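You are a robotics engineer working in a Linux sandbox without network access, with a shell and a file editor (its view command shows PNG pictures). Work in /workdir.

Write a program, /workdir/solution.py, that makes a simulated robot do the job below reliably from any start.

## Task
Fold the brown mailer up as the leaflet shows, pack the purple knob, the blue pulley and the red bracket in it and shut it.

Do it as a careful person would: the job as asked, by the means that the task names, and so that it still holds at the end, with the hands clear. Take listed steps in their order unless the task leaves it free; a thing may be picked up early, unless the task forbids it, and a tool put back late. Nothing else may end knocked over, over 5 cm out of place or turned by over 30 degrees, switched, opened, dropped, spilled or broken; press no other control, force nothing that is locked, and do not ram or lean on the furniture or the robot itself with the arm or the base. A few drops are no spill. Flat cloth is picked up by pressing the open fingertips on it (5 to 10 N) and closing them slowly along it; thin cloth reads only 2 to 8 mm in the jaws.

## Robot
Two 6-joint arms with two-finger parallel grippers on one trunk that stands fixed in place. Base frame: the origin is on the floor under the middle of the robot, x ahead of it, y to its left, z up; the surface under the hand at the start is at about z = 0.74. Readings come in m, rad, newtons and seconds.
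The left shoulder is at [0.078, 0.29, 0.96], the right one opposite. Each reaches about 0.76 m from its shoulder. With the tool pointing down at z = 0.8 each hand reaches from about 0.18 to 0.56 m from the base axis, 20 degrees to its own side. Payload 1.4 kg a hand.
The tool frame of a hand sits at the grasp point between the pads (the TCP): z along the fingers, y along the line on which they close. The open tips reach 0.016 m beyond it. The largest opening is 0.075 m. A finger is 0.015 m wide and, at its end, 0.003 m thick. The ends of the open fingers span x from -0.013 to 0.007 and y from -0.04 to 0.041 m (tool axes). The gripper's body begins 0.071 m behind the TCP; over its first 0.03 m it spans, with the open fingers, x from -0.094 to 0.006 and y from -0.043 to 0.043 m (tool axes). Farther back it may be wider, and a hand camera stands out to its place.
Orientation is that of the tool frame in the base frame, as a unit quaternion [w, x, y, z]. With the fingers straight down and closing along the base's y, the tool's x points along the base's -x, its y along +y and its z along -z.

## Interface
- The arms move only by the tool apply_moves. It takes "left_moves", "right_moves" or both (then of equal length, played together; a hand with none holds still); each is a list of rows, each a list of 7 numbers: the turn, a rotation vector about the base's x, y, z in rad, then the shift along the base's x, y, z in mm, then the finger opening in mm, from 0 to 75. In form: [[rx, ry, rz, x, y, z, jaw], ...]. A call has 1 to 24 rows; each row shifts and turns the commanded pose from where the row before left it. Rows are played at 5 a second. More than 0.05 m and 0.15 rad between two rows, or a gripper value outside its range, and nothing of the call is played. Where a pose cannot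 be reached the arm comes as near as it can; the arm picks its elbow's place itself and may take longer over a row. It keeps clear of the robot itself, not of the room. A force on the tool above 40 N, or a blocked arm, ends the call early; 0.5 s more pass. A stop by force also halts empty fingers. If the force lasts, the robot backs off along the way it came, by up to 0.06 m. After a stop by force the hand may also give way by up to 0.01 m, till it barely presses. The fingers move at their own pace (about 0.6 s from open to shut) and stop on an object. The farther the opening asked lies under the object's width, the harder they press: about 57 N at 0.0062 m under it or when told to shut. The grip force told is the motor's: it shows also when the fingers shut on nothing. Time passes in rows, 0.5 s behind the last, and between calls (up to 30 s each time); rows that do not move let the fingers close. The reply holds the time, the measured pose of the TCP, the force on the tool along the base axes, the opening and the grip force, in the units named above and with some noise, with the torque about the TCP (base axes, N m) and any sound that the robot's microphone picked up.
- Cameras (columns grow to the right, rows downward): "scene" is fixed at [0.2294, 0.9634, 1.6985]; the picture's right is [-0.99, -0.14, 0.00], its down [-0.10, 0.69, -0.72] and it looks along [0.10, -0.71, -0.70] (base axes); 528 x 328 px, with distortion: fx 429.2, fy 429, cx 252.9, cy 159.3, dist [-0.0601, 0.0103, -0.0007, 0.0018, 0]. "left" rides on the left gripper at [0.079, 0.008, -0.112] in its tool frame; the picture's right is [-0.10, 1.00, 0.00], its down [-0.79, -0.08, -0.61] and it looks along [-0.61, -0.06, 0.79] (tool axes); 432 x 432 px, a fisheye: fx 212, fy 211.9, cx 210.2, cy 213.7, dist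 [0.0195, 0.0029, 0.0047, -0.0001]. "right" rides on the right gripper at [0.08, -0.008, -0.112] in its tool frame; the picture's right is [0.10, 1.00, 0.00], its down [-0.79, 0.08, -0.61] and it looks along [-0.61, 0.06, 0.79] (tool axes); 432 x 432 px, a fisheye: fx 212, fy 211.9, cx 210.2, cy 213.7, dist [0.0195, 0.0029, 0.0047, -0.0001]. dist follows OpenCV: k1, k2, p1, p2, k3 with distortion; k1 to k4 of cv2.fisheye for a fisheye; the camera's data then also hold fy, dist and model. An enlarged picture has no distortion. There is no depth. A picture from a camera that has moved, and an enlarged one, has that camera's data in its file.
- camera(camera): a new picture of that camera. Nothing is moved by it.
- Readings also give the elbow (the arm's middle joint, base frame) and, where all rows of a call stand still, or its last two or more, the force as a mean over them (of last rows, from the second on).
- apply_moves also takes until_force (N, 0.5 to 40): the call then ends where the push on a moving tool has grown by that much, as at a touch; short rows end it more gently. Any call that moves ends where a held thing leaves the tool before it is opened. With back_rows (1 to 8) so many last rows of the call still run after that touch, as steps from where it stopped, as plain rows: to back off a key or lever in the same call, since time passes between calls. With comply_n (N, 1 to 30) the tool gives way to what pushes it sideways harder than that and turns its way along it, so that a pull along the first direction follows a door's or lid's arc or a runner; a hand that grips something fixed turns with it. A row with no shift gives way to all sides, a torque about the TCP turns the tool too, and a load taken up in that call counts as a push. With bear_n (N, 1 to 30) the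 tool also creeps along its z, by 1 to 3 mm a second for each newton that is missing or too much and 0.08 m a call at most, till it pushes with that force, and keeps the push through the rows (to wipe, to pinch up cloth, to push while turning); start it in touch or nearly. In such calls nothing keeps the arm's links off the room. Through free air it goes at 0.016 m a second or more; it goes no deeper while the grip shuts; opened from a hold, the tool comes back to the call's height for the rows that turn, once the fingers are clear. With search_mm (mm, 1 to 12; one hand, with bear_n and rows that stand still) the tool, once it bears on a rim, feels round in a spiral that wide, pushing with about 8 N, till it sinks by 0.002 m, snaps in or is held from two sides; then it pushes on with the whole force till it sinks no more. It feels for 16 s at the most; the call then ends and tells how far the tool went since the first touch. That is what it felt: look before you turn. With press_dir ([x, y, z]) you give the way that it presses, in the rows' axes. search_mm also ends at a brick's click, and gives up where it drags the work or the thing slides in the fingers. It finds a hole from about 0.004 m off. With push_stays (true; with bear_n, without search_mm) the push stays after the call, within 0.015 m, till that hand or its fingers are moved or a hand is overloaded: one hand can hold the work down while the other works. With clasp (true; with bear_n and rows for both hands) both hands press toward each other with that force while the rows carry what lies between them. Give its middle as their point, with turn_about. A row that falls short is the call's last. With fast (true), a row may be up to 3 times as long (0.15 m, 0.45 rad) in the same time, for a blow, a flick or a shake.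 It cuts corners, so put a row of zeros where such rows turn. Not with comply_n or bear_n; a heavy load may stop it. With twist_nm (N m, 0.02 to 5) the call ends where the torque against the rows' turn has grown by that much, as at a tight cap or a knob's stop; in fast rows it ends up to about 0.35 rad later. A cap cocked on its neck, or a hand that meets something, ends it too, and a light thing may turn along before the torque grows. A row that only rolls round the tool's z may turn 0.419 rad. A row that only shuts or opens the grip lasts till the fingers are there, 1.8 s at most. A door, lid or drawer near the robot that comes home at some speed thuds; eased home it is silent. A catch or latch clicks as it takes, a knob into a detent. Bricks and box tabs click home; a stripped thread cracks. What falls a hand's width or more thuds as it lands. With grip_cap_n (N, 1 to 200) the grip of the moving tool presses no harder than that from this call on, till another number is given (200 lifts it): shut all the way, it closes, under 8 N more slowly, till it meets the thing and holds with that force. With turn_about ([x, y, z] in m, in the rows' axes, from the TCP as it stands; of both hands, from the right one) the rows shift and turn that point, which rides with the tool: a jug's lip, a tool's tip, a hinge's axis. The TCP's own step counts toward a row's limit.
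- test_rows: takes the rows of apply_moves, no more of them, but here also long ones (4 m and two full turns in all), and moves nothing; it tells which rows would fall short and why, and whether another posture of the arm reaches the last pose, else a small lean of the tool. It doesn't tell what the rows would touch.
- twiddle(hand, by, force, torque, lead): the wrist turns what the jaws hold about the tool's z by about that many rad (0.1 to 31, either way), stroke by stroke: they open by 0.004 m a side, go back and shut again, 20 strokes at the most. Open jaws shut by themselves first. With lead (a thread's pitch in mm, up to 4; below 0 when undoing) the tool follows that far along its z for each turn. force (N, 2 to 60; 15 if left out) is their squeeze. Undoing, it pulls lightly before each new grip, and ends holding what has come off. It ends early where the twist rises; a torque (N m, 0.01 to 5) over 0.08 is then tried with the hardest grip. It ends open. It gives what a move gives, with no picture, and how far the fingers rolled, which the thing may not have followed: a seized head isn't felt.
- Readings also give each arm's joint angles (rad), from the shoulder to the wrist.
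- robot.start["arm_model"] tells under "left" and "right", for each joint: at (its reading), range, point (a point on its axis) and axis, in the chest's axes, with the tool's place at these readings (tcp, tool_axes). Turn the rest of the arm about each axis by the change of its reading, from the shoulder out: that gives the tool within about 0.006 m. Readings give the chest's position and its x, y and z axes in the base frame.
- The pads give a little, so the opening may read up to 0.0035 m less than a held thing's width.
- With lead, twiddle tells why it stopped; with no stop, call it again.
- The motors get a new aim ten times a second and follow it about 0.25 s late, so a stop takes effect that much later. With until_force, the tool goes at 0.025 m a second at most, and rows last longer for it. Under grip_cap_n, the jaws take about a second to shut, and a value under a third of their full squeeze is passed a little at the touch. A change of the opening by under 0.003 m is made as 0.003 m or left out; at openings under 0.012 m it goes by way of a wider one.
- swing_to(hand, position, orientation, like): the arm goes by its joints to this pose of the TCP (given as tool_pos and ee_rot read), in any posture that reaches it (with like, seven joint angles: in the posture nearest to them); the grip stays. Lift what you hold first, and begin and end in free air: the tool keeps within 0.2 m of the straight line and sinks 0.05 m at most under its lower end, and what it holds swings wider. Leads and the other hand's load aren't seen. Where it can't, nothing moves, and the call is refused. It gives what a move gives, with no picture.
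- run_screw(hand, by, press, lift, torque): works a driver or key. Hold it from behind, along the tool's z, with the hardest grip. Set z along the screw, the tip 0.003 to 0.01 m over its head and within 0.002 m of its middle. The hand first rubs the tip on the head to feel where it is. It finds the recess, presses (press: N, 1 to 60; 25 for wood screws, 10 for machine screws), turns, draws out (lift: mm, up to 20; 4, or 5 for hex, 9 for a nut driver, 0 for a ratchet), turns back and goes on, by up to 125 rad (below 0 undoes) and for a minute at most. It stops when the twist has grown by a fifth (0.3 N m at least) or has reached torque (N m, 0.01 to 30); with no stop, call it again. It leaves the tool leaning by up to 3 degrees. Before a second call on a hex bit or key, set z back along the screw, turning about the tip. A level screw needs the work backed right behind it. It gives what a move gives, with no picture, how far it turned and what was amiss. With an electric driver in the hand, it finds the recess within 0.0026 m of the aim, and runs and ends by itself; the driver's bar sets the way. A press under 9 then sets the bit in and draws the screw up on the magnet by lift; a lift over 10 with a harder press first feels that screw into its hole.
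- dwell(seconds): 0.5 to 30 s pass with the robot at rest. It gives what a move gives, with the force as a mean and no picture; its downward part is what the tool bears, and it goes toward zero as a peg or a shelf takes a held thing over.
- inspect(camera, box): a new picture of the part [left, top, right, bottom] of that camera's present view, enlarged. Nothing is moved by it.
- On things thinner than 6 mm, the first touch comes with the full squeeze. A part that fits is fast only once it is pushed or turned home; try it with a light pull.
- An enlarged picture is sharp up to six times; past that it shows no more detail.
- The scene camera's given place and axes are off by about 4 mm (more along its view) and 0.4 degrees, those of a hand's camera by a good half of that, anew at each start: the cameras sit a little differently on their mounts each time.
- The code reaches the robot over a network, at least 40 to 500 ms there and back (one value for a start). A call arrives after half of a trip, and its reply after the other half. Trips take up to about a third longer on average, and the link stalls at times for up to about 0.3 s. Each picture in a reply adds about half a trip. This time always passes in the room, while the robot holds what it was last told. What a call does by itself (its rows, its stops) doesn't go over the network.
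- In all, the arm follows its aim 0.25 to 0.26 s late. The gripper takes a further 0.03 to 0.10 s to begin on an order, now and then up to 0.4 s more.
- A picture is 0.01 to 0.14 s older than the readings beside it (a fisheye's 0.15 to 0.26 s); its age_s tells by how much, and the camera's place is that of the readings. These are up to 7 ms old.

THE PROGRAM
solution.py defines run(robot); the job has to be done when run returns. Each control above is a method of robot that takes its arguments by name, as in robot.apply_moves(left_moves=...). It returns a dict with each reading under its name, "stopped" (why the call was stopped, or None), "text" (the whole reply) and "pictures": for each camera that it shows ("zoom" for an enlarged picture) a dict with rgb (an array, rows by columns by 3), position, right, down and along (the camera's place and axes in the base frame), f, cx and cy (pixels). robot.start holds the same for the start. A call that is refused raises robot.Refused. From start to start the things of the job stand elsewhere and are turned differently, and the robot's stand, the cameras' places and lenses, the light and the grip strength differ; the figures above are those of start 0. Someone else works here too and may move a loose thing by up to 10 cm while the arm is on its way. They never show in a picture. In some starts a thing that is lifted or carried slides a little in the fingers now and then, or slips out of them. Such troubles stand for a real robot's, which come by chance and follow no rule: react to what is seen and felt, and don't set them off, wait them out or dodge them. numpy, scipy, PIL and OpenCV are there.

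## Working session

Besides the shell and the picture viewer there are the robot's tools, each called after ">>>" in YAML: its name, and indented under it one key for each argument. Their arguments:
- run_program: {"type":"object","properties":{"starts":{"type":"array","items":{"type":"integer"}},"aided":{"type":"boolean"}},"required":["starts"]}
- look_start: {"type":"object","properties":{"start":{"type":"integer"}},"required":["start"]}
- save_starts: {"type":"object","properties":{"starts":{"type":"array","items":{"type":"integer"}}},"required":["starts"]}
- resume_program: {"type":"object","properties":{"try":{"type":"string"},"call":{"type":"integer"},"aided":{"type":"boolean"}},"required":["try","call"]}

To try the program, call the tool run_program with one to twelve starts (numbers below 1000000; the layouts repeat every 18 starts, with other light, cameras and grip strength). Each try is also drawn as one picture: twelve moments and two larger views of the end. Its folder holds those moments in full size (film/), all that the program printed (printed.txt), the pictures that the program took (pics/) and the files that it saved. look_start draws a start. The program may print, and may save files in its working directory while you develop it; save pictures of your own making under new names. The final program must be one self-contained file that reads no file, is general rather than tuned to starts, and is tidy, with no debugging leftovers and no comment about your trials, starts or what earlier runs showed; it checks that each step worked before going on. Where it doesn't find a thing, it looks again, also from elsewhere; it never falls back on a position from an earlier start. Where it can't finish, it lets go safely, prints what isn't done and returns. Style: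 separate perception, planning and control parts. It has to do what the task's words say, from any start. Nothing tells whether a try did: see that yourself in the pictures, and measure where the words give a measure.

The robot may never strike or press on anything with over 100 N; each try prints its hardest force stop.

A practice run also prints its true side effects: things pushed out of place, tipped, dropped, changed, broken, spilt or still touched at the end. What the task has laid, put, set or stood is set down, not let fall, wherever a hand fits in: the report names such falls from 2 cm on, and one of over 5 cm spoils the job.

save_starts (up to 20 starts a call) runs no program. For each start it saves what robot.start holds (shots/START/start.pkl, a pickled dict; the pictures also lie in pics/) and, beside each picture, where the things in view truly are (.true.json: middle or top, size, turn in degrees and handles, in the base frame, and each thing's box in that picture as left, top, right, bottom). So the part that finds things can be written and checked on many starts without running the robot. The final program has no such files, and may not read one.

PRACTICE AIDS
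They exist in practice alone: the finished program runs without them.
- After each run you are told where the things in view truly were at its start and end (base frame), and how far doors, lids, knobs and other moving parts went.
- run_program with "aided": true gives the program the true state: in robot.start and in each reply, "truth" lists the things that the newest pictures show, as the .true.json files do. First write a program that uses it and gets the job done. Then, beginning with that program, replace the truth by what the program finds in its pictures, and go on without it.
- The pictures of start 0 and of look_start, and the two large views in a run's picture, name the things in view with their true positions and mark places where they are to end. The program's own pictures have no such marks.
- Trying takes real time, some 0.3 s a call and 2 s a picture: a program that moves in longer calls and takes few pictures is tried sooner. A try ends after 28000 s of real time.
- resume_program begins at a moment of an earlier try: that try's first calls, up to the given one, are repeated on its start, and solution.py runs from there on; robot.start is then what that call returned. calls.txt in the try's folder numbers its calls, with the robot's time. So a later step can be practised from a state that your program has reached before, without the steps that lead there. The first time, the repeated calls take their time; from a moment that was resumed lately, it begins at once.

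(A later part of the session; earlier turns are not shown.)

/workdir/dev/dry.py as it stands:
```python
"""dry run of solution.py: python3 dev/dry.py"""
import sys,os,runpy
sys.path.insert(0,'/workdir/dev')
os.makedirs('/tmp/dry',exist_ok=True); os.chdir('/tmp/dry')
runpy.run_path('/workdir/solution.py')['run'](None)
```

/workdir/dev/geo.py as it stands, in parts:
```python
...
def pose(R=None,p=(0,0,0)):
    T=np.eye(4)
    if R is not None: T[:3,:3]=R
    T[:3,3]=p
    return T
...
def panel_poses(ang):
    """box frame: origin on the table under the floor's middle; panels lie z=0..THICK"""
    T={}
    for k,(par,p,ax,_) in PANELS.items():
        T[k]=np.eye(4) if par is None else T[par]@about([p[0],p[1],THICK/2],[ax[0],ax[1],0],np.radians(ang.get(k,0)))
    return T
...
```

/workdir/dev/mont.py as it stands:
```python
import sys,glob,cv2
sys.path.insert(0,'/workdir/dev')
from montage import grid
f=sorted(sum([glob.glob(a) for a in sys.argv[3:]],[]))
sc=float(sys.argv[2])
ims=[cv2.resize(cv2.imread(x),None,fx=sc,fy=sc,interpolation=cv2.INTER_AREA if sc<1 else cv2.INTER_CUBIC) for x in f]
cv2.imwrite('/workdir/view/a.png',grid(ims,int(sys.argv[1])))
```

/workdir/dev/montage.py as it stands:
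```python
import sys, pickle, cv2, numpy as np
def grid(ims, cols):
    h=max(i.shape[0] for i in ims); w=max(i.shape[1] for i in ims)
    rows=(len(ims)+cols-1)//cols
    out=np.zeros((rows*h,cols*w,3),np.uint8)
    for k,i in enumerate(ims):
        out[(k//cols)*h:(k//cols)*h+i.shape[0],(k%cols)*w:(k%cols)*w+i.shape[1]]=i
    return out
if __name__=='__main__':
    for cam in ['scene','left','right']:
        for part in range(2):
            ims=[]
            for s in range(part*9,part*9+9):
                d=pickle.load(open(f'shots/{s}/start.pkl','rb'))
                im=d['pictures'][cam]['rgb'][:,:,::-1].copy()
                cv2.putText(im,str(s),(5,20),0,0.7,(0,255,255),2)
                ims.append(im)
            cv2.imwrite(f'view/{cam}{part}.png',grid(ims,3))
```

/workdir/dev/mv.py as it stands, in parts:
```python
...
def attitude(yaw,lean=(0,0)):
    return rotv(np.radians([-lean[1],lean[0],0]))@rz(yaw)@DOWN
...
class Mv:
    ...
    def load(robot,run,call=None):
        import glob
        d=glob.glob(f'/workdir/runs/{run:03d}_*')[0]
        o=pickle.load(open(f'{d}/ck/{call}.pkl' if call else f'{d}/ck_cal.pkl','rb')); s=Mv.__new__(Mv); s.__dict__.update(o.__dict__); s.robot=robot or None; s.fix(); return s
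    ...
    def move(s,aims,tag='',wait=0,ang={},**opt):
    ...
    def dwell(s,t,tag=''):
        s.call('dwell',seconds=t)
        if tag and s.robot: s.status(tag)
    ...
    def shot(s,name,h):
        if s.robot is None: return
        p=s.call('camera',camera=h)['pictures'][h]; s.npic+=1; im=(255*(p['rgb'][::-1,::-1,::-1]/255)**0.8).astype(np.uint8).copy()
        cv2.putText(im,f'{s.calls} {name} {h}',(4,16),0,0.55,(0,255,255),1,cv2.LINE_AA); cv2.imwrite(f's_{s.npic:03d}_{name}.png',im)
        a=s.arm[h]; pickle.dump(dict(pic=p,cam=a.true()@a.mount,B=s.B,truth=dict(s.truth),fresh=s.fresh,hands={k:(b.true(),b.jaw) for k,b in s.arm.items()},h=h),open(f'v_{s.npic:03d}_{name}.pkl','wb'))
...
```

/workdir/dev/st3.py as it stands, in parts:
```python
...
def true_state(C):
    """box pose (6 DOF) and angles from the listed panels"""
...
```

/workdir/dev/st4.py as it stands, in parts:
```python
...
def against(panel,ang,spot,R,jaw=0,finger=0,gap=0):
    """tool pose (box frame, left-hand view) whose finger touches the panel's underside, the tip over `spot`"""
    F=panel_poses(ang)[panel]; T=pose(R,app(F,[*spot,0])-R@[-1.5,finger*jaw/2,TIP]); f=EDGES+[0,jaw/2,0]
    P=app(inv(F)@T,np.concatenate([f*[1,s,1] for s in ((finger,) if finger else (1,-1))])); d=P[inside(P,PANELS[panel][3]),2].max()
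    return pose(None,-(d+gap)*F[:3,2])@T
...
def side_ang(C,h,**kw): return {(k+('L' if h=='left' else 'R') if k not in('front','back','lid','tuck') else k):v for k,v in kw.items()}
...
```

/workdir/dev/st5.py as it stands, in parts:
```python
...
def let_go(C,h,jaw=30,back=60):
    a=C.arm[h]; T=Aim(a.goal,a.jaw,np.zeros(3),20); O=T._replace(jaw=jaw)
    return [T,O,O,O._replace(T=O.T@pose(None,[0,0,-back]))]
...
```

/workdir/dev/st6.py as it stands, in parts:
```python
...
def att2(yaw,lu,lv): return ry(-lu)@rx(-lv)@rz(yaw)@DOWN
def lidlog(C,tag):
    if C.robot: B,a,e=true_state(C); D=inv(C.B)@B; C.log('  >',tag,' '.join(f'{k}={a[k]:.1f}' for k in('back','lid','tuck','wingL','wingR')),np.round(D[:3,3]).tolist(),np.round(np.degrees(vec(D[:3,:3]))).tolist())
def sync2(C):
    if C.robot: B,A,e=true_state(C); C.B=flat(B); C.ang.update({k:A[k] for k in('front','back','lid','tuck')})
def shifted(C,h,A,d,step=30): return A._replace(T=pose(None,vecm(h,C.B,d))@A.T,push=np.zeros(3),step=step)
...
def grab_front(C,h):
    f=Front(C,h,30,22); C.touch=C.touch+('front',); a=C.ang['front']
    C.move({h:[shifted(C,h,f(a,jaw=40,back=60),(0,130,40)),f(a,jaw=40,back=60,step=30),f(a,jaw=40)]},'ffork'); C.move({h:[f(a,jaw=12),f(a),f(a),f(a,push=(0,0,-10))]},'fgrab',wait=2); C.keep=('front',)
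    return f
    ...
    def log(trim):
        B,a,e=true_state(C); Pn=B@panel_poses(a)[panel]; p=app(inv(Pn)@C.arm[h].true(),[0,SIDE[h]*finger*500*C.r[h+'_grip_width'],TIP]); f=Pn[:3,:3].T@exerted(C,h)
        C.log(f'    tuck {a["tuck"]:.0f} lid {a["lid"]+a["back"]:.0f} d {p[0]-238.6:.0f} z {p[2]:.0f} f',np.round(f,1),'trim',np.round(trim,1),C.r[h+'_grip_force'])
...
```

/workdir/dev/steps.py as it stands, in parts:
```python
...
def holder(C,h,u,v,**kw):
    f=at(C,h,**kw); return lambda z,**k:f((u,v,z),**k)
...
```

View /workdir/view/a.png

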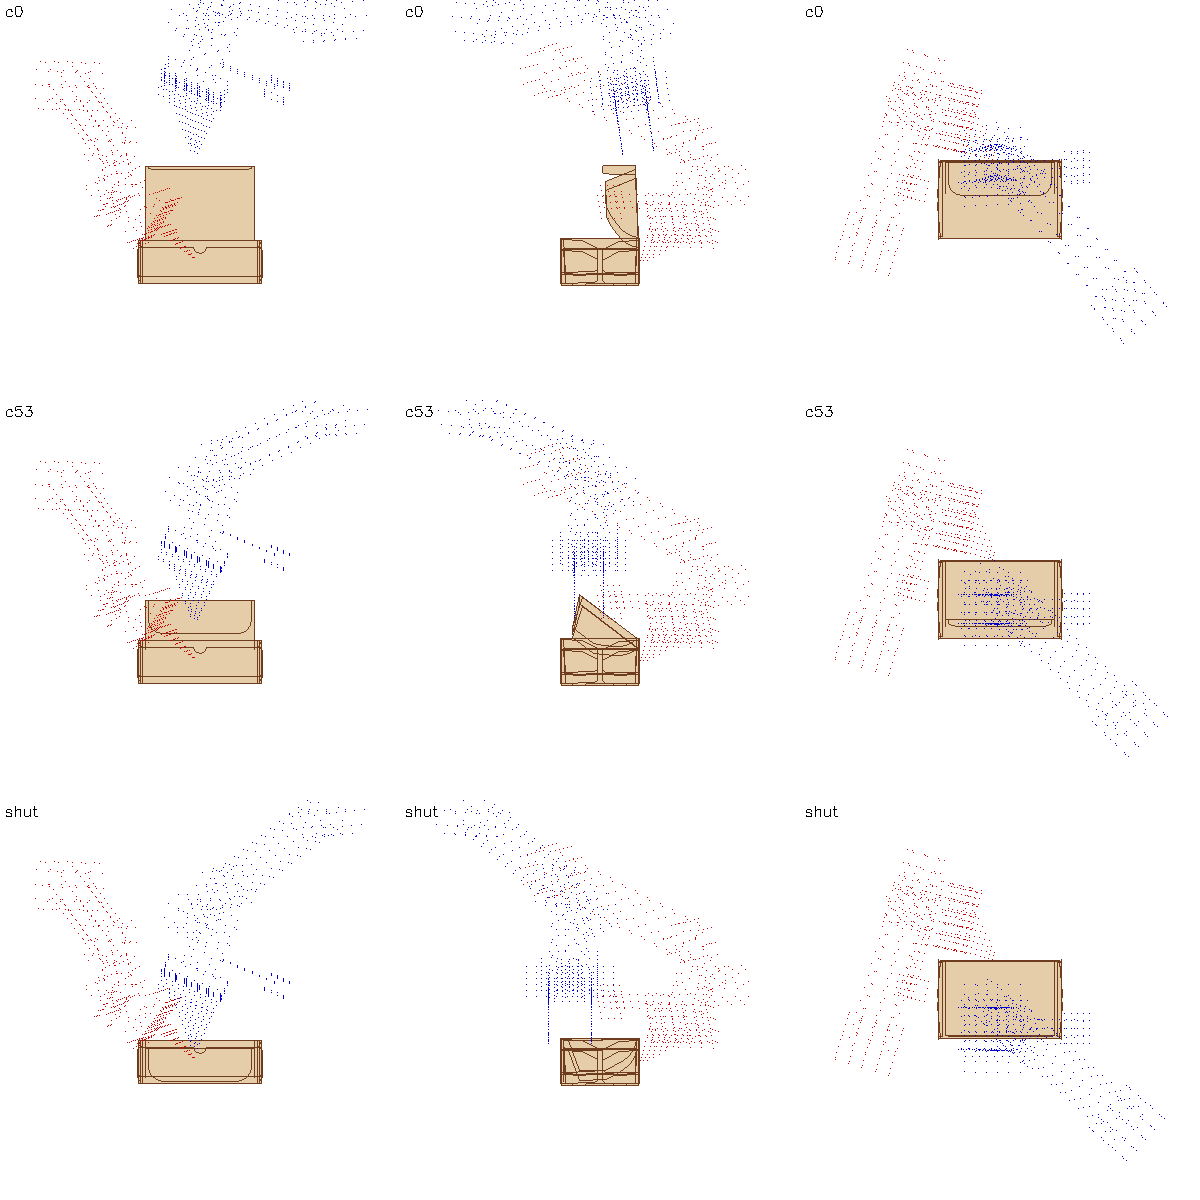

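>>> resume_program:
  try: "057_start13"
  call: 248
  aided: true

```text
start 13: the program ran to its end; ended at 482 s after 48 calls; force stops 0; side effects: mailer lid is still touched; mailer flap is still touched; picture: runs/058_start13/film.png
truly, at the start (base frame, m): brown mailer middle [0.369, -0.002, 0.741], turned -97.0 degrees; purple knob middle [0.638, 0.151, 0.75], turned -125.0 degrees; brown mailer inside top [0.373, -0.003, 0.743], turned -97.0 degrees; blue pulley middle [0.572, -0.274, 0.75], turned 41.0 degrees; red bracket middle [0.464, -0.272, 0.75], turned 70.0 degrees; brown mailer left front ear middle [0.296, 0.13, 0.741], turned to -0.0 degrees (shut 90.0, open 0.0); brown mailer front wall middle [0.28, 0.009, 0.741], turned to 0.0 degrees (shut 90.0, open 0.0); bearing plate middle [0.37, -0.47, 0.744], turned -90.0 degrees; brown mailer left outer wall middle [0.385, 0.124, 0.741], turned to 0.0 degrees (shut 90.0, open 0.0); brown mailer left wall top middle [0.389, 0.157, 0.741], turned to 0.0 degrees (shut 90.0, open 0.0); brown mailer left inner wall middle [0.393, 0.188, 0.741], turned to 0.0 degrees (shut 90.0, open 0.0); spacer tube middle [0.456, -0.502, 0.763], turned -90.0 degrees; spacer tube middle [0.456, -0.45, 0.763], turned -90.0 degrees; brown mailer left back ear middle [0.473, 0.108, 0.741], turned to 0.0 degrees (shut 90.0, open 0.0); brown mailer right front ear middle [0.266, -0.113, 0.741], turned to -0.0 degrees (shut 90.0, open 0.0); brown mailer back wall middle [0.459, -0.013, 0.741], turned to -0.0 degrees (shut 90.0, open 0.0)
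truly, at the end (base frame, m): brown mailer middle [0.314, 0.004, 0.741], turned -90.0 degrees; purple knob middle [0.638, 0.151, 0.75], turned -125.0 degrees; brown mailer inside top [0.318, 0.004, 0.743], turned -90.0 degrees; blue pulley middle [0.572, -0.274, 0.75], turned 41.0 degrees; red bracket middle [0.436, -0.288, 0.75], turned 92.0 degrees; brown mailer lid middle [0.369, 0.004, 0.859], turned to 3.6 degrees (shut 90.0, open 0.0); brown mailer tuck flap middle [0.338, 0.004, 0.917], turned to 88.9 degrees (shut 90.0, open 0.0); brown mailer back wall middle [0.375, 0.004, 0.771], turned to 91.3 degrees (shut 90.0, open 0.0); brown mailer left lid wing middle [0.348, 0.09, 0.859], turned to 94.3 degrees (shut 90.0, open 0.0); brown mailer left wall top middle [0.314, 0.1, 0.8], turned to 81.2 degrees (shut 90.0, open 0.0); brown mailer right lid wing middle [0.364, -0.104, 0.86], turned to 11.4 degrees (shut 90.0, open 0.0); brown mailer right wall top middle [0.313, -0.091, 0.8], turned to 82.8 degrees (shut 90.0, open 0.0); brown mailer front wall middle [0.252, 0.005, 0.77], turned to 89.6 degrees (shut 90.0, open 0.0); brown mailer left inner wall middle [0.314, 0.096, 0.772], turned to 98.0 degrees (shut 90.0, open 0.0); brown mailer left outer wall middle [0.314, 0.103, 0.771], turned to 89.6 degrees (shut 90.0, open 0.0); brown mailer right inner wall middle [0.313, -0.087, 0.772], turned to 96.4 degrees (shut 90.0, open 0.0)
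truly, parts that move: brown mailer left front ear turns from 90 (shut) to 0 (open) degrees: -0 at the start, -0 to -0 on the way, -0 at the end; brown mailer front wall turns from 90 (shut) to 0 (open) degrees: 0 at the start, 0 to 90 on the way, 89.6 at the end; brown mailer left outer wall turns from 90 (shut) to 0 (open) degrees: 0 at the start, 0 to 89.6 on the way, 89.6 at the end; brown mailer left wall top turns from 90 (shut) to 0 (open) degrees: 0 at the start, 0 to 81.3 on the way, 81.2 at the end; brown mailer left inner wall turns from 90 (shut) to 0 (open) degrees: 0 at the start, 0 to 98 on the way, 98 at the end; brown mailer left back ear turns from 90 (shut) to 0 (open) degrees: 0 at the start, 0 to 0 on the way, 0 at the end; brown mailer right front ear turns from 90 (shut) to 0 (open) degrees: -0 at the start, -0 to -0 on the way, -0 at the end; brown mailer back wall turns from 90 (shut) to 0 (open) degrees: -0 at the start, -0 to 91.3 on the way, 91.3 at the end
```

```bash
cd /workdir; R=$(ls -d runs/*|tail -1); cat $R/log.txt; python3 dev/mont.py 3 1 "$R/s_*.png"
```

```text
[250 t393] w0 r:e(0,-1,-2) F(-1,-1,2) w58.3 tuck=87 box(-0,-0,-0) 
[252 t396] w120 r:e(21,-10,3) F(4,-6,0) r(-0,-4,-2) wingL=3 wingR=22 box(-10,5,-4) 
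[252 t396]   > 120 back=91.2 lid=2.3 tuck=87.2 wingL=3.4 wingR=22.5 [-9.0, 6.0, 0.0] [0.0, -0.0, -4.0]
[254 t398] wover r:e(16,-9,3) F(-2,-4,1) r(-0,-2,-2) wingR=26 box(-9,5,-3) 
[254 t398]   > over back=91.3 lid=2.0 tuck=87.2 wingL=2.8 wingR=25.5 [-8.0, 5.0, 0.0] [0.0, -0.0, -3.0]
[255 t405]   > over back=91.3 lid=2.0 tuck=87.2 wingL=2.8 wingR=25.5 [-9.0, 5.0, 0.0] [0.0, -0.0, -3.0]
[257 t408] woff r:e(6,-1,-4) F(0,1,-3) lid=1 wingR=16 box(-14,0,-3) 
[257 t408]   > off back=91.2 lid=0.7 tuck=87.2 wingL=2.5 wingR=16.5 [-14.0, -0.0, 1.0] [0.0, -0.0, -3.0]
[261 t418] ffork r:e(3,0,-3) F(-2,-3,0) w41.8  box(2,-1,1) 
[263 t420] fgrab r:e(4,-1,-3) F(0,0,10) w2.2  box(2,-1,1) 
[265 t424] lidfree l:e(1,1,0) F(-2,-1,-2)  box(2,-1,1) 
[267 t426] w0 l:e(-0,-1,3) F(4,1,0)  box(-0,0,-0) 
[269 t430] w120 l:e(1,-1,-1) F(4,3,-2) lid=-2 wingL=118 box(1,-1,-0) 
[269 t430]   > 120 back=90.0 lid=-1.5 tuck=87.2 wingL=118.0 wingR=11.4 [1.0, -1.0, 0.0] [0.0, -0.0, -0.0]
[271 t432] wover l:e(4,5,0) F(-3,2,1) lid=1 wingL=160 box(2,-2,-1) 
[271 t432]   > over back=89.8 lid=1.3 tuck=87.1 wingL=159.6 wingR=11.4 [1.0, -1.0, 0.0] [0.0, -0.0, -1.0]
[272 t438]   > over back=89.9 lid=1.3 tuck=87.1 wingL=159.7 wingR=11.4 [1.0, -2.0, 0.0] [0.0, -0.0, -1.0]
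[274 t441] woff l:e(-2,-0,0) F(-2,-2,0) wingL=94 box(2,-2,-1) 
[274 t441]   > off back=90.0 lid=-0.1 tuck=87.1 wingL=94.4 wingR=11.4 [1.0, -2.0, 0.0] [0.0, -0.0, -1.0]
[278 t448] stop l:e(1,0,-0) F(5,-0,-1)  box(0,-0,-0) 
[279 t451] free r:e(4,-2,-0) F(1,3,-1)  box(-1,-0,-0) 
[281 t454] c0 r:e(2,-3,-1) F(-2,-0,-1)  box(-0,-0,-0) 
[281 t454]   > c0 back=90.0 lid=0.0 tuck=87.1 wingL=94.4 wingR=11.4 [-1.0, 0.0, 0.0] [0.0, -0.0, 0.0]
[283 t458] c38 r:e(23,3,3) F(3,0,2) r(1,-4,-0) tuck=112 wingR=11 box(-22,3,-0) 
[283 t458]   > c38 back=91.2 lid=0.4 tuck=111.5 wingL=94.3 wingR=11.4 [-21.0, 3.0, 0.0] [0.0, -0.0, -1.0]
[285 t461] c53 r:e(45,10,13) F(-4,-3,1) r(3,-8,-1) tuck=122 box(-15,10,-1) 
[285 t461]   > c53 back=91.0 lid=1.9 tuck=122.0 wingL=94.3 wingR=11.4 [-15.0, 10.0, 0.0] [-0.0, -0.0, -1.0]
[287 t463] c71 r:e(45,8,30) F(3,2,1) r(3,-9,-3) lid=13 tuck=116 box(-24,9,-4) 
[287 t463]   > c71 back=91.3 lid=12.6 tuck=116.3 wingL=94.3 wingR=11.4 [-24.0, 9.0, 1.0] [-0.0, -0.0, -4.0]
[289 t465] rel r:e(35,9,22) F(-3,-4,9) r(2,-7,-1) lid=4 tuck=94 box(-31,9,-1) 
[289 t465]   > rel back=91.3 lid=3.6 tuck=93.8 wingL=94.3 wingR=11.4 [-32.0, 9.0, 0.0] [-0.0, 0.0, -1.0]
[291 t468] shut r:e(64,6,37) F(-0,-7,24) r(1,-15,-2) tuck=106 box(-31,9,-1) tilt5
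[291 t468]   > shut back=90.9 lid=3.5 tuck=106.2 wingL=94.3 wingR=11.4 [-31.0, 10.0, 5.0] [0.0, 5.0, -1.0]
[292 t473]   > held back=90.6 lid=3.5 tuck=106.8 wingL=94.3 wingR=11.4 [-31.0, 10.0, 5.0] [0.0, 5.0, -1.0]
[293 t476] up r:e(20,7,9) F(1,1,1) r(2,-4,0) tuck=89 box(-51,4,3) 
[293 t476]   > up back=91.3 lid=3.9 tuck=89.0 wingL=94.3 wingR=11.4 [-51.0, 4.0, 0.0] [0.0, -0.0, 3.0]
[294 t482]   > free back=91.3 lid=3.7 tuck=88.9 wingL=94.3 wingR=11.4 [-55.0, 2.0, 0.0] [0.0, -0.0, 4.0]
```

View /workdir/view/a.png

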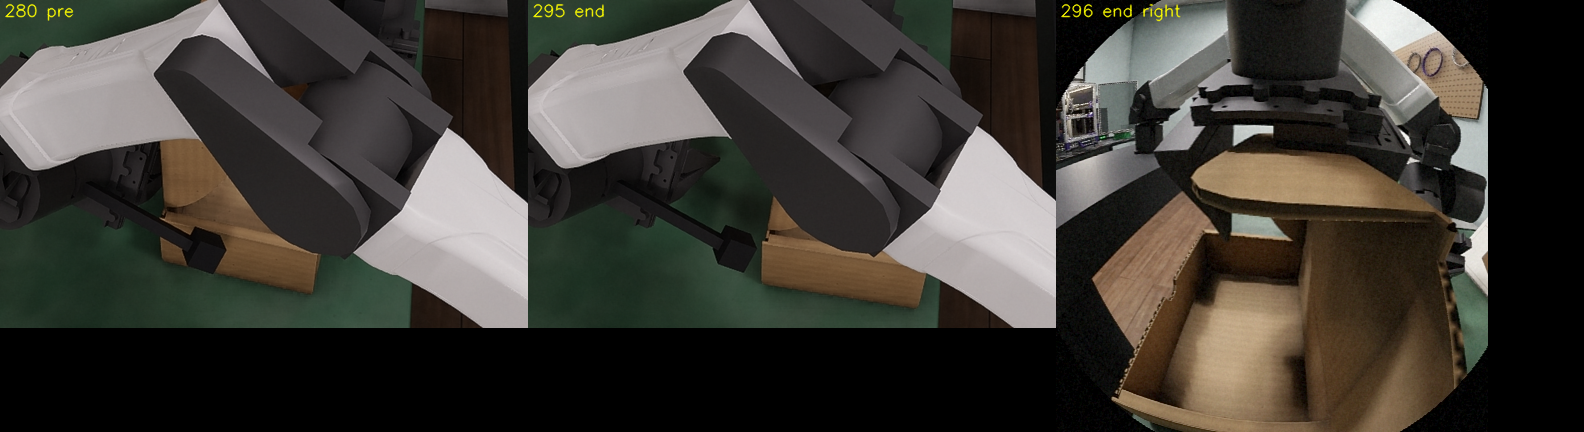

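```bash
cd /workdir
cat >> dev/st6.py <<'E'
def wing2(C,h,hard=True,J=18):
    W=dict(back=C.ang['back'],lid=C.ang.get('lid',0)); S=lambda **k:side_ang(C,h,**k); C.touch=C.keep+tuple(S(wing=0,lid=0))
    def k(w,F=0,lag=0,J=60,gap=0,step=12):
        A=dict(W,wingL=w); return A_(C,h,against('wingL',A,(119+68,87+np.interp(w,[60,150],[29,38])),att2(84,np.interp(w,[90,150],[2,9]),np.interp(w,[90,150],[54,56])),J,1,gap),J,F*panel_poses(dict(W,wingL=w-lag))['wingL'][:3,2],step)
    s=k(0,gap=14,step=25)
    C.move({h:[shifted(C,h,s,(-10,50,40)),shifted(C,h,s,(0,40,20)),s]},'w0')
    early=[(20,3,10),(40,5,20),(60,5,30)] if hard else [(20,1,0),(40,1.5,0),(60,2,0)]
    C.move({h:[k(0)]+[k(*e) for e in early]},'w60',ang=S(wing=60),wait=1); lidlog(C,'60')
    C.move({h:[k(80,3.5,15),k(100,3),k(120,3,J=50)]},'w120',ang=S(wing=120)); lidlog(C,'120')
    C.move({h:[k(138,2,J=36),k(150,1,J=26),k(160,0,J=J)]},'wover',ang=S(wing=160),wait=2); lidlog(C,'over'); C.dwell(6); lidlog(C,'over')
    C.move({h:[k(140,1,J=34),k(115,1,J=50),k(90),shifted(C,h,k(90),(0,40,15))]},'woff',ang=S(wing=90)); lidlog(C,'off')
def close2(C,h,v=-10,top=118,lv=20):
    b=C.ang['back']; t0=C.ang['tuck']; C.touch=('back','lid','tuck'); L0=C.ang.get('lid',0)
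    def k(L,t,lu,d,F=0,up=0,step=10,J=None):
        """one fingertip on the tuck d from the corner, the other on the lid"""
        A=dict(back=b,lid=L,tuck=t); PT=panel_poses(A); R=att2(-90,lu,lv); y=-R[:,1] if R[0,1]<0 else R[:,1]
        p=app(PT['tuck'],[238.6+d,v,0]); n=PT['lid'][:3,2]; q=app(PT['lid'],[200,v,0]); j=float(np.clip((q-p)@n/(y@n),8,74)) if J is None else J
        return A_(C,h,pose(R,p+y*j/2+[0,0,up]-R@[-1.5,0,TIP]),j,(0,0,-F),step)
    def p(L,F=0,up=0,step=8,J=68):
        A=dict(back=b,lid=L); R=att2(-90,0,lv); return A_(C,h,against('lid',A,(119+76,v),R,J,1,up),J,(0,0,-F),step)
    def go(aims,tag,wait=0,**ang): C.move({h:aims},tag,ang=ang,wait=wait); lidlog(C,tag); C.log('J',[round(a.jaw) for a in aims])
    s=k(L0,t0,8,13,up=25,step=30,J=20)
    go([shifted(C,h,s,(-130,30,-30)),shifted(C,h,s,(-90,10,10)),s],'c0')
    go([k(L0,t0,8,13,J=18),k(L0,t0,8,13,10,J=18),k(8,t0,8,13,12,J=18),k(18,t0,6,13,10,J=18),k(30,t0,3,13,7,J=18)],'c30',lid=30)
    go([k(42,t0,0,13,4),k(54,t0,0,13,3,J=22)],'c54',wait=4,lid=54)
    go([k(50,t0,0,25,2),k(46,t0,0,38,2)],'deep',lid=46)
    go([k(46,100,0,36,3),k(46,top,-8,34,3)],'squeeze',wait=2,lid=46,tuck=top)
    go([k(56,top,-15,34,3),k(66,top,-22,34,3),k(72,top,-26,32,3)],'c72',wait=2,lid=72)
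    go([p(73,3)],'rel',tuck=98)
    go([p(80,5),p(90,6),p(91,14),p(91,14),p(91,14)],'shut',lid=91,tuck=88); C.dwell(5); lidlog(C,'held')
    go([p(91),p(91,up=40)],'up'); C.dwell(5); lidlog(C,'free')
E
cat > solution.py <<'E'
import sys; sys.path.insert(0,'/workdir/dev')
from st6 import *
def run(robot):
    C=Mv.load(robot,57,248); a,b='left','right'; C.keep=('lid','wingL'); C.ang['tuck']=87
    sync2(C); wing2(C,b); sync2(C)
    f=grab_front(C,b)
    C.move({a:let_go(C,a,50,75)},'lidfree'); sync2(C); wing2(C,a,False); sync2(C)
    C.move({a:[at(C,a,yaw=0,lean=(0,50))((0,200,100))],b:let_go(C,b,36,50)},'free'); sync2(C); close2(C,b); C.shot('end',a); C.shot('end',b)
E
cat > /tmp/t.py <<'E'
import sys; sys.path.insert(0,'/workdir/dev')
from st6 import *
print(att2(-90,8,0)[:,2], att2(-90,8,0)[:,1], attitude(0,(8,0))[:,2])
E
python3 /tmp/t.py; Q=1 V=c30,squeeze,c72 python3 dev/dry.py | tail -12
```

```text
[ 0.139  0.    -0.99 ] [0.99  0.    0.139] [-0.139  0.    -0.99 ]
wover n5 [12, 32, 117, 4, 36, 98]
woff n7 [0, 34, 105, 38, 36, 78]
free n14 [-6, 34, 105, 47, 41, -15] [39, 22, 113, 36, 72, -43]
c0 n11 [37, 41, 53, 73, 77, -47]
c30 n13 [40, 34, 75, 61, 75, -43]
c54 n10 [42, 32, 87, 53, 74, -40]
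deep n2 [42, 34, 85, 53, 73, -41]
squeeze n5 [38, 44, 71, 64, 67, -43]
c72 n12 [36, 56, 62, 75, 56, -45]
rel n5 [44, 33, 94, 44, 74, -39]
shut n8 [44, 35, 97, 39, 74, -38]
up n8 [44, 31, 93, 47, 74, -38]
```

```bash
cd /workdir; python3 - <<'E'
s=open('dev/st6.py').read()
s=s.replace("def close2(C,h,v=-10,top=118,lv=20)","def close2(C,h,v=-10,top=118,lv=26)")
s=s.replace("s=k(L0,t0,8,13,up=25,step=30,J=20)","s=k(L0,t0,0,13,up=25,step=30,J=18)")
s=s.replace("go([k(L0,t0,8,13,J=18),k(L0,t0,8,13,10,J=18),k(8,t0,8,13,12,J=18),k(18,t0,6,13,10,J=18),k(30,t0,3,13,7,J=18)]","go([k(L0,t0,0,13,J=18),k(L0,t0,0,13,10,J=18),k(8,t0,0,13,12,J=18),k(18,t0,0,13,10,J=18),k(30,t0,0,13,7,J=18)]")
s=s.replace("go([k(46,100,0,36,3),k(46,top,-8,34,3)]","go([k(46,100,2,36,3),k(46,top,6,34,3)]")
s=s.replace("go([k(56,top,-15,34,3),k(66,top,-22,34,3),k(72,top,-26,32,3)]","go([k(56,top,14,34,3),k(66,top,22,32,3),k(72,top,28,29,3)]")
open('dev/st6.py','w').write(s)
E
Q=1 V=c30,squeeze,c72 python3 dev/dry.py | tail -9
```

```text
c0 n11 [33, 45, 47, 78, 67, -48]
c30 n13 [38, 32, 79, 57, 68, -43]
c54 n10 [41, 29, 93, 45, 69, -40]
deep n2 [40, 30, 92, 46, 69, -41]
squeeze n4 [41, 29, 96, 39, 73, -42]
c72 n7 [50, 23, 123, 3, 92, -42]
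rel n5 [42, 30, 100, 37, 69, -39]
shut n8 [42, 32, 103, 32, 69, -39]
up n8 [42, 28, 99, 40, 69, -39]
```

View /workdir/view/a.png

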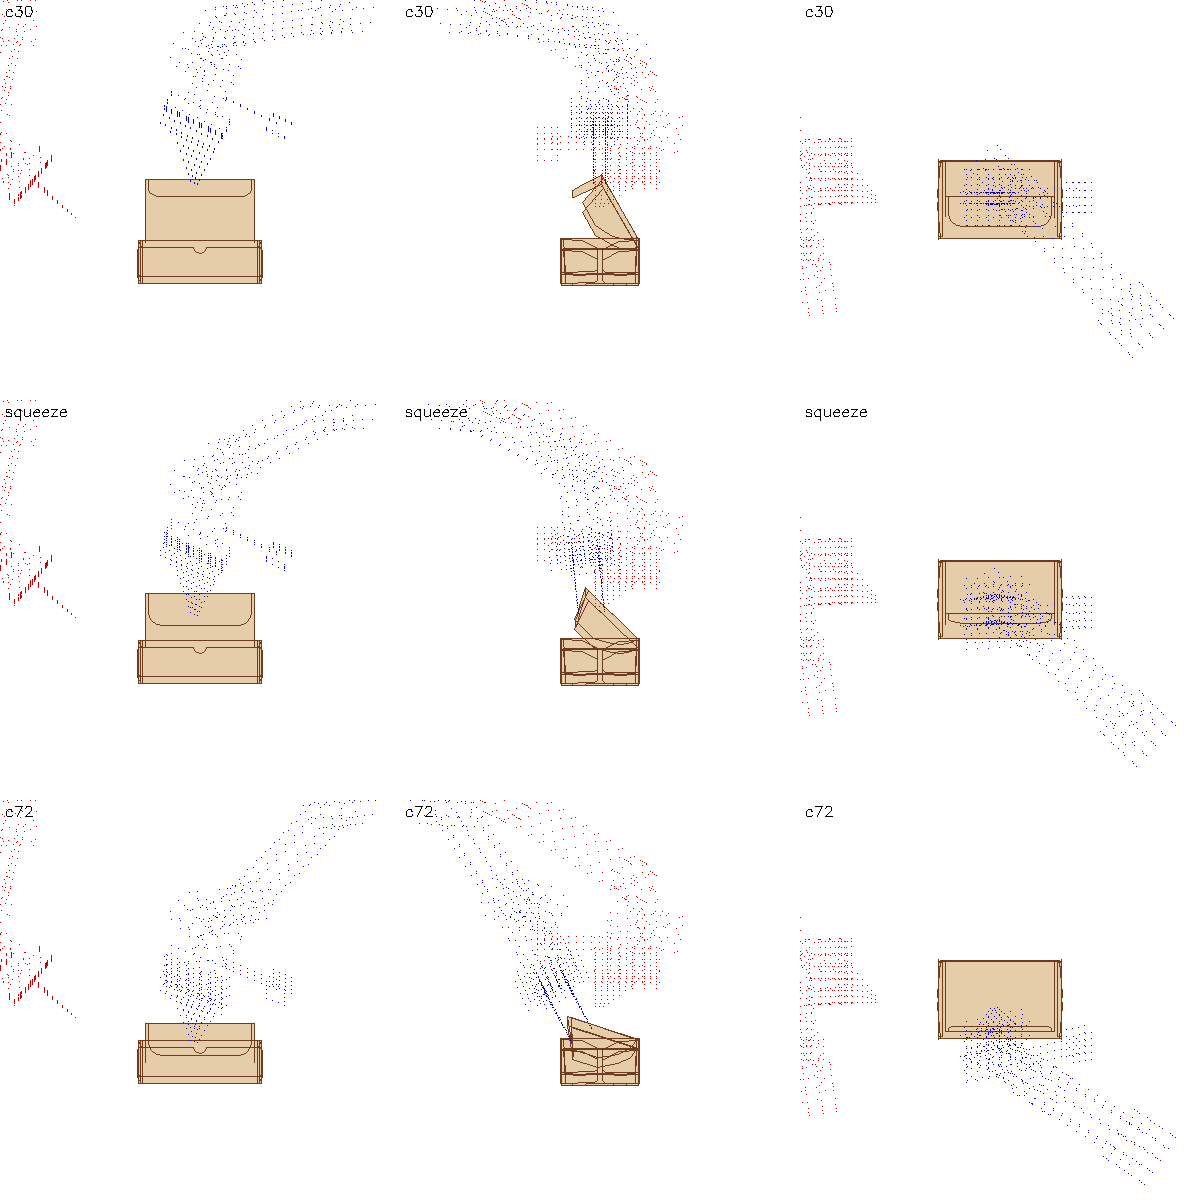

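>>> resume_program:
  try: "057_start13"
  call: 248
  aided: true

```text
start 13: the program ran to its end; ended at 482 s after 51 calls; force stops 0; side effects: mailer lid is still touched; mailer flap is still touched; picture: runs/059_start13/film.png
truly, at the start (base frame, m): brown mailer middle [0.369, -0.002, 0.741], turned -97.0 degrees; purple knob middle [0.638, 0.151, 0.75], turned -125.0 degrees; brown mailer inside top [0.373, -0.003, 0.743], turned -97.0 degrees; blue pulley middle [0.572, -0.274, 0.75], turned 41.0 degrees; red bracket middle [0.464, -0.272, 0.75], turned 70.0 degrees; brown mailer left front ear middle [0.296, 0.13, 0.741], turned to -0.0 degrees (shut 90.0, open 0.0); brown mailer front wall middle [0.28, 0.009, 0.741], turned to 0.0 degrees (shut 90.0, open 0.0); bearing plate middle [0.37, -0.47, 0.744], turned -90.0 degrees; brown mailer left outer wall middle [0.385, 0.124, 0.741], turned to 0.0 degrees (shut 90.0, open 0.0); brown mailer left wall top middle [0.389, 0.157, 0.741], turned to 0.0 degrees (shut 90.0, open 0.0); brown mailer left inner wall middle [0.393, 0.188, 0.741], turned to 0.0 degrees (shut 90.0, open 0.0); spacer tube middle [0.456, -0.502, 0.763], turned -90.0 degrees; spacer tube middle [0.456, -0.45, 0.763], turned -90.0 degrees; brown mailer left back ear middle [0.473, 0.108, 0.741], turned to 0.0 degrees (shut 90.0, open 0.0); brown mailer right front ear middle [0.266, -0.113, 0.741], turned to -0.0 degrees (shut 90.0, open 0.0); brown mailer back wall middle [0.459, -0.013, 0.741], turned to -0.0 degrees (shut 90.0, open 0.0)
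truly, at the end (base frame, m): brown mailer middle [0.314, -0.001, 0.746], turned -86.0 degrees; purple knob middle [0.638, 0.151, 0.75], turned -125.0 degrees; brown mailer inside top [0.318, -0.001, 0.747], turned -86.0 degrees; blue pulley middle [0.572, -0.274, 0.75], turned 41.0 degrees; red bracket middle [0.436, -0.288, 0.75], turned 92.0 degrees; brown mailer lid middle [0.366, 0.003, 0.858], turned to 18.7 degrees (shut 90.0, open 0.0); brown mailer tuck flap middle [0.328, 0.0, 0.909], turned to 91.4 degrees (shut 90.0, open 0.0); brown mailer left lid wing middle [0.339, 0.086, 0.854], turned to 95.3 degrees (shut 90.0, open 0.0); brown mailer back wall middle [0.378, 0.004, 0.771], turned to 89.1 degrees (shut 90.0, open 0.0); brown mailer left wall top middle [0.312, 0.094, 0.805], turned to 81.1 degrees (shut 90.0, open 0.0); brown mailer front wall middle [0.255, -0.005, 0.779], turned to 90.8 degrees (shut 90.0, open 0.0); brown mailer right lid wing middle [0.367, -0.105, 0.857], turned to 18.7 degrees (shut 90.0, open 0.0); brown mailer right wall top middle [0.325, -0.095, 0.804], turned to 95.0 degrees (shut 90.0, open 0.0); brown mailer left inner wall middle [0.31, 0.09, 0.777], turned to 98.1 degrees (shut 90.0, open 0.0); brown mailer left back ear middle [0.344, 0.097, 0.772], turned to 89.5 degrees (shut 90.0, open 0.0); brown mailer left outer wall middle [0.309, 0.098, 0.775], turned to 89.6 degrees (shut 90.0, open 0.0)
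truly, parts that move: brown mailer left front ear turns from 90 (shut) to 0 (open) degrees: -0 at the start, -0 to -0 on the way, -0 at the end; brown mailer front wall turns from 90 (shut) to 0 (open) degrees: 0 at the start, 0 to 91.3 on the way, 90.8 at the end; brown mailer left outer wall turns from 90 (shut) to 0 (open) degrees: 0 at the start, 0 to 89.6 on the way, 89.6 at the end; brown mailer left wall top turns from 90 (shut) to 0 (open) degrees: 0 at the start, 0 to 81.3 on the way, 81.1 at the end; brown mailer left inner wall turns from 90 (shut) to 0 (open) degrees: 0 at the start, 0 to 98.1 on the way, 98.1 at the end; brown mailer left back ear turns from 90 (shut) to 0 (open) degrees: 0 at the start, 0 to 89.5 on the way, 89.5 at the end; brown mailer right front ear turns from 90 (shut) to 0 (open) degrees: -0 at the start, -0 to 89.5 on the way, 89.5 at the end; brown mailer back wall turns from 90 (shut) to 0 (open) degrees: -0 at the start, -0 to 89.1 on the way, 89.1 at the end
```

```bash
cd /workdir; R=$(ls -d runs/*|tail -1); grep -v '  > [6o1]' $R/log.txt; python3 dev/mont.py 3 1 "$R/s_*.png"
```

```text
[250 t393] w0 r:e(-0,-0,-3) F(0,-1,2) w58.3 tuck=87 box(-0,-0,-0) 
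[252 t395] w60 r:e(1,-4,-4) F(6,-6,0) wingL=3 wingR=28 box(-7,3,-3) 
[254 t397] w120 r:e(22,-18,-1) F(5,-11,0) r(-1,-3,-3) wingR=46 box(-6,6,-2) 
[256 t399] wover r:e(20,-26,-1) F(-2,-12,4) r(-2,-1,-4) lid=1 wingR=36 box(0,12,1) tilt1
[259 t409] woff r:e(4,-1,-4) F(-1,2,-4) wingR=33 box(-12,0,-2) 
[263 t418] ffork r:e(-1,-4,-6) F(-1,-4,2)  box(1,0,1) 
[265 t421] fgrab r:e(2,-3,-6) F(-1,-1,8) w2.2  box(1,0,1) 
[267 t424] lidfree l:e(-1,1,-0) F(-0,-0,-2)  box(1,0,1) 
[269 t426] w0 l:e(-2,-0,2) F(3,2,-0)  box(-0,0,1) 
[271 t429] w60 l:e(2,4,-1) F(5,6,-1) front=91 lid=6 wingL=31 back=92 box(-0,0,1) tilt1
[273 t431] w120 l:e(1,-1,0) F(3,2,-2) lid=-2 wingL=118 back=90 box(-0,-1,-0) 
[275 t433] wover l:e(2,5,-1) F(-3,4,1) lid=2 wingL=161 box(1,-1,-0) 
[278 t442] woff l:e(-1,0,1) F(-3,-1,0) lid=0 wingL=96 box(1,-1,-0) 
[279 t446] free l:e(-2,1,-2) F(3,1,-1) r:e(3,-1,-3) F(2,2,-0)  box(0,0,0) 
[280 t448] c0 r:e(2,-1,2) F(-7,-5,-3)  box(0,0,0) 
[280 t448]   > c0 back=89.7 lid=-0.3 tuck=87.1 wingL=95.5 wingR=33.4 [0.0, 0.0, 0.0] [0.0, -0.0, -0.0]
[280 t448] J [18, 18, 18]
[282 t452] c30 r:e(15,-4,-10) F(3,2,4) r(-1,-2,-0) lid=17 tuck=149 box(-9,-0,0) 
[282 t452]   > c30 back=91.2 lid=17.2 tuck=149.0 wingL=95.4 wingR=33.3 [-8.0, -1.0, 0.0] [0.0, -0.0, -0.0]
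[282 t452] J [18, 18, 18, 18, 18]
[284 t455] c54 r:e(21,0,15) F(1,-1,7) r(1,-4,-0) lid=29 tuck=146 topR=91 innerR=88 wingR=28 box(-18,3,0) 
[284 t455]   > c54 back=91.1 lid=29.1 tuck=146.2 wingL=95.4 wingR=28.2 [-18.0, 3.0, 0.0] [0.0, -0.0, 1.0]
[284 t455] J [19, 22]
[286 t457] deep r:e(11,2,4) F(-4,-5,3) r(1,-2,1) lid=24 tuck=118 box(-19,3,0) 
[286 t457]   > deep back=91.0 lid=23.7 tuck=118.4 wingL=95.4 wingR=27.1 [-19.0, 3.0, -0.0] [0.0, -0.0, 1.0]
[286 t457] J [41, 56]
[288 t458] squeeze r:e(7,3,-1) F(2,3,3) lid=16 tuck=137 box(-31,4,0) 
[288 t458]   > squeeze back=91.2 lid=15.8 tuck=136.8 wingL=95.4 wingR=27.1 [-31.0, 4.0, 0.0] [0.0, -0.0, 0.0]
[288 t458] J [51, 42]
[290 t461] c72 r:e(16,5,18) F(2,0,6) r(1,-4,0) lid=31 topR=95 innerR=84 wingR=25 box(-31,5,0) 
[290 t461]   > c72 back=91.2 lid=31.3 tuck=137.4 wingL=95.4 wingR=25.4 [-31.0, 5.0, 0.0] [-0.0, -0.0, -0.0]
[290 t461] J [43, 42, 38]
[292 t463] rel r:e(37,6,22) F(-2,-3,10) r(1,-8,-1) lid=12 tuck=100 back=87 box(-27,6,0) tilt4
[292 t463]   > rel back=90.8 lid=12.4 tuck=100.1 wingL=95.4 wingR=25.4 [-27.0, 6.0, 4.0] [-0.0, 3.0, 0.0]
[292 t463] J [68]
[294 t466] shut r:e(58,5,30) F(1,-5,22) r(1,-14,-2) lid=44 tuck=103 wingR=13 back=70 box(-19,6,0) tilt29
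[294 t466]   > shut back=90.9 lid=43.9 tuck=102.6 wingL=95.4 wingR=13.1 [-20.0, 6.0, 30.0] [-0.0, 28.0, 0.0]
[294 t466] J [68, 68, 68, 68, 68]
[295 t472]   > held back=88.9 lid=50.7 tuck=102.6 wingL=95.4 wingR=6.6 [-18.0, 7.0, 33.0] [-0.0, 32.0, 0.0]
[296 t475] up r:e(15,5,7) F(0,-0,0) r(2,-3,1) lid=19 tuck=91 wingR=19 back=84 box(-54,-4,8) tilt4
[296 t475]   > up back=89.0 lid=18.7 tuck=91.4 wingL=95.3 wingR=18.7 [-53.0, -4.0, 5.0] [-0.0, 4.0, 8.0]
[296 t475] J [68, 68]
[297 t481]   > free back=88.8 lid=18.7 tuck=91.4 wingL=95.3 wingR=18.7 [-54.0, -4.0, 5.0] [-0.0, 4.0, 8.0]
```

```bash
cd /workdir
cat >> dev/st6.py <<'E'
def wing3(C,h,J=18,F=4):
    W=dict(back=C.ang['back'],lid=C.ang.get('lid',0)); S=lambda **k:side_ang(C,h,**k); C.touch=C.keep+tuple(S(wing=0,lid=0)); o=OTHER[h]; a=C.arm[o]; H=Aim(a.goal,a.jaw,a.push,10)
    def k(w,F=0,J=60,gap=0,step=12):
        A=dict(W,wingL=w); return A_(C,h,against('wingL',A,(119+72,87+38),att2(84,np.interp(w,[90,150],[2,9]),np.interp(w,[90,150],[54,56])),J,1,gap),J,F*panel_poses(A)['wingL'][:3,2],step)
    def go(aims,tag,**kw): C.move({h:aims,o:[H._replace(push=H.push-0.8*A.push) for A in aims]},tag,**kw); lidlog(C,tag)
    s=k(0,gap=14,step=25)
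    C.move({h:[shifted(C,h,s,(-10,50,40)),shifted(C,h,s,(0,40,20)),s]},'w0')
    go([k(0),k(8,F*.7),k(18,F),k(30,F),k(44,F)],'w44',ang=S(wing=44))
    go([k(58,F),k(72,F),k(86,F*.9)],'w86',ang=S(wing=86))
    go([k(103,F*.8),k(120,F*.75,J=50)],'w120',ang=S(wing=120))
    go([k(138,2,J=36),k(150,1,J=26),k(160,0,J=J)],'wover',ang=S(wing=160),wait=2); C.dwell(6)
    go([k(140,1,J=34),k(115,1,J=50),k(90),shifted(C,h,k(90),(0,40,15))],'woff',ang=S(wing=90))
def close3(C,h,v=-10,top=132,lv=26):
    b=C.ang['back']; t0=C.ang['tuck']; C.touch=('back','lid','tuck'); L0=C.ang.get('lid',0)
    def k(L,t,lu,d,F=0,up=0,step=10,J=None):
        """one fingertip on the tuck d from the corner, the other finger on the lid"""
        A=dict(back=b,lid=L,tuck=t); PT=panel_poses(A); R=att2(-90,lu,lv); y=-R[:,1] if R[0,1]<0 else R[:,1]
        p=app(PT['tuck'],[238.6+d,v,0]); n=PT['lid'][:3,2]; q=app(PT['lid'],[240,v,0]); j=float(np.clip(max((q-p)@n/(y@n),(q-p)@y),8,74)) if J is None else J
        return A_(C,h,pose(R,p+y*j/2+[0,0,up]-R@[-1.5,0,TIP]),j,(0,0,-F),step)
    def p(L,F=0,up=0,step=8,J=62,lu=0):
        A=dict(back=b,lid=L); R=att2(-90,lu,lv); return A_(C,h,against('lid',A,(119+84,v),R,J,1,up),J,(0,0,-F),step)
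    def go(aims,tag,wait=0,**ang): C.move({h:aims},tag,ang=ang,wait=wait); lidlog(C,tag); C.log('J',[round(a.jaw) for a in aims])
    s=k(L0,t0,0,24,up=25,step=30,J=32)
    go([shifted(C,h,s,(-130,30,-30)),shifted(C,h,s,(-90,10,10)),s],'c0')
    go([k(L0,t0,0,24,J=32),k(L0+2,105,0,25,7,J=30),k(L0+5,top,0,30,7)],'caged',tuck=top)
    go([k(14,top,0,30,7),k(24,top,2,30,6),k(36,top,8,30,5)],'c36',lid=36)
    go([k(48,top,16,30,4),k(60,top,24,30,3),k(70,top,30,30,3),k(76,top,33,30,3)],'c76',wait=2,lid=76)
    go([p(76,3,J=50,lu=18),p(77,4)],'rel',tuck=98)
    go([p(83,5),p(90,6),p(91,14),p(91,14),p(91,14)],'shut',lid=91,tuck=88); C.dwell(5); lidlog(C,'held')
    go([p(91),p(91,up=40)],'up'); C.dwell(5); lidlog(C,'free')
E
cat > solution.py <<'E'
import sys; sys.path.insert(0,'/workdir/dev')
from st6 import *
def run(robot):
    C=Mv.load(robot,57,248); a,b='left','right'; C.keep=('lid','wingL'); C.ang['tuck']=87
    sync2(C); wing3(C,b); sync2(C)
    if robot and true_state(C)[1]['wingR']<80: return
    f=grab_front(C,b)
    C.move({a:let_go(C,a,50,75)},'lidfree'); sync2(C); wing3(C,a); sync2(C)
    C.move({a:[at(C,a,yaw=0,lean=(0,50))((0,200,100))],b:let_go(C,b,36,50)},'free'); sync2(C); close3(C,b); C.shot('end',a); C.shot('end',b)
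E
Q=1 V=caged,c36,c76 python3 dev/dry.py | tail -7
```

```text
c0 n11 [34, 44, 49, 77, 67, -48]
caged n7 [34, 40, 67, 63, 67, -47]
c36 n7 [40, 28, 94, 41, 74, -43]
c76 n12 [51, 24, 126, -5, 96, -43]
rel n6 [42, 30, 102, 36, 69, -39]
shut n8 [43, 31, 104, 31, 70, -38]
up n8 [43, 27, 101, 39, 70, -38]
```

>>> resume_program:
  try: "057_start13"
  call: 248
  aided: true

```text
start 13: the program ran to its end; ended at 480 s after 51 calls; force stops 0; side effects: none; picture: runs/060_start13/film.png
truly, at the start (base frame, m): brown mailer middle [0.369, -0.002, 0.741], turned -97.0 degrees; purple knob middle [0.638, 0.151, 0.75], turned -125.0 degrees; brown mailer inside top [0.373, -0.003, 0.743], turned -97.0 degrees; blue pulley middle [0.572, -0.274, 0.75], turned 41.0 degrees; red bracket middle [0.464, -0.272, 0.75], turned 70.0 degrees; brown mailer left front ear middle [0.296, 0.13, 0.741], turned to -0.0 degrees (shut 90.0, open 0.0); brown mailer front wall middle [0.28, 0.009, 0.741], turned to 0.0 degrees (shut 90.0, open 0.0); bearing plate middle [0.37, -0.47, 0.744], turned -90.0 degrees; brown mailer left outer wall middle [0.385, 0.124, 0.741], turned to 0.0 degrees (shut 90.0, open 0.0); brown mailer left wall top middle [0.389, 0.157, 0.741], turned to 0.0 degrees (shut 90.0, open 0.0); brown mailer left inner wall middle [0.393, 0.188, 0.741], turned to 0.0 degrees (shut 90.0, open 0.0); spacer tube middle [0.456, -0.502, 0.763], turned -90.0 degrees; spacer tube middle [0.456, -0.45, 0.763], turned -90.0 degrees; brown mailer left back ear middle [0.473, 0.108, 0.741], turned to 0.0 degrees (shut 90.0, open 0.0); brown mailer right front ear middle [0.266, -0.113, 0.741], turned to -0.0 degrees (shut 90.0, open 0.0); brown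 mailer back wall middle [0.459, -0.013, 0.741], turned to -0.0 degrees (shut 90.0, open 0.0)
truly, at the end (base frame, m): purple knob middle [0.638, 0.151, 0.75], turned -125.0 degrees; blue pulley middle [0.572, -0.274, 0.75], turned 41.0 degrees; red bracket middle [0.436, -0.288, 0.75], turned 92.0 degrees; brown mailer lid middle [0.372, 0.005, 0.797], turned to 91.0 degrees (shut 90.0, open 0.0); brown mailer tuck flap middle [0.315, 0.009, 0.769], turned to 91.7 degrees (shut 90.0, open 0.0); brown mailer front wall middle [0.31, 0.01, 0.77], turned to 89.3 degrees (shut 90.0, open 0.0); brown mailer right wall top middle [0.366, -0.09, 0.8], turned to 82.8 degrees (shut 90.0, open 0.0); brown mailer left wall top middle [0.378, 0.1, 0.8], turned to 81.2 degrees (shut 90.0, open 0.0); brown mailer right lid wing middle [0.366, -0.079, 0.776], turned to 95.4 degrees (shut 90.0, open 0.0); brown mailer right front ear middle [0.331, -0.087, 0.77], turned to 89.5 degrees (shut 90.0, open 0.0); brown mailer right inner wall middle [0.366, -0.086, 0.772], turned to 96.4 degrees (shut 90.0, open 0.0); brown mailer back wall middle [0.433, 0.001, 0.771], turned to 91.2 degrees (shut 90.0, open 0.0); brown mailer left inner wall middle [0.378, 0.097, 0.772], turned to 98.0 degrees (shut 90.0, open 0.0); brown mailer right outer wall middle [0.366, -0.093, 0.771], turned to 89.6 degrees (shut 90.0, open 0.0); brown mailer left outer wall middle [0.379, 0.104, 0.771], turned to 89.6 degrees (shut 90.0, open 0.0); red hex driver middle [0.585, 0.384, 0.818], turned -90.0 degrees
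truly, parts that move: brown mailer left front ear turns from 90 (shut) to 0 (open) degrees: -0 at the start, -0 to -0 on the way, -0 at the end; brown mailer front wall turns from 90 (shut) to 0 (open) degrees: 0 at the start, 0 to 91.3 on the way, 89.3 at the end; brown mailer left outer wall turns from 90 (shut) to 0 (open) degrees: 0 at the start, 0 to 89.6 on the way, 89.6 at the end; brown mailer left wall top turns from 90 (shut) to 0 (open) degrees: 0 at the start, 0 to 81.3 on the way, 81.2 at the end; brown mailer left inner wall turns from 90 (shut) to 0 (open) degrees: 0 at the start, 0 to 98 on the way, 98 at the end; brown mailer left back ear turns from 90 (shut) to 0 (open) degrees: 0 at the start, 0 to 0 on the way, 0 at the end; brown mailer right front ear turns from 90 (shut) to 0 (open) degrees: -0 at the start, -0 to 89.5 on the way, 89.5 at the end; brown mailer back wall turns from 90 (shut) to 0 (open) degrees: -0 at the start, -0 to 91.2 on the way, 91.2 at the end
```

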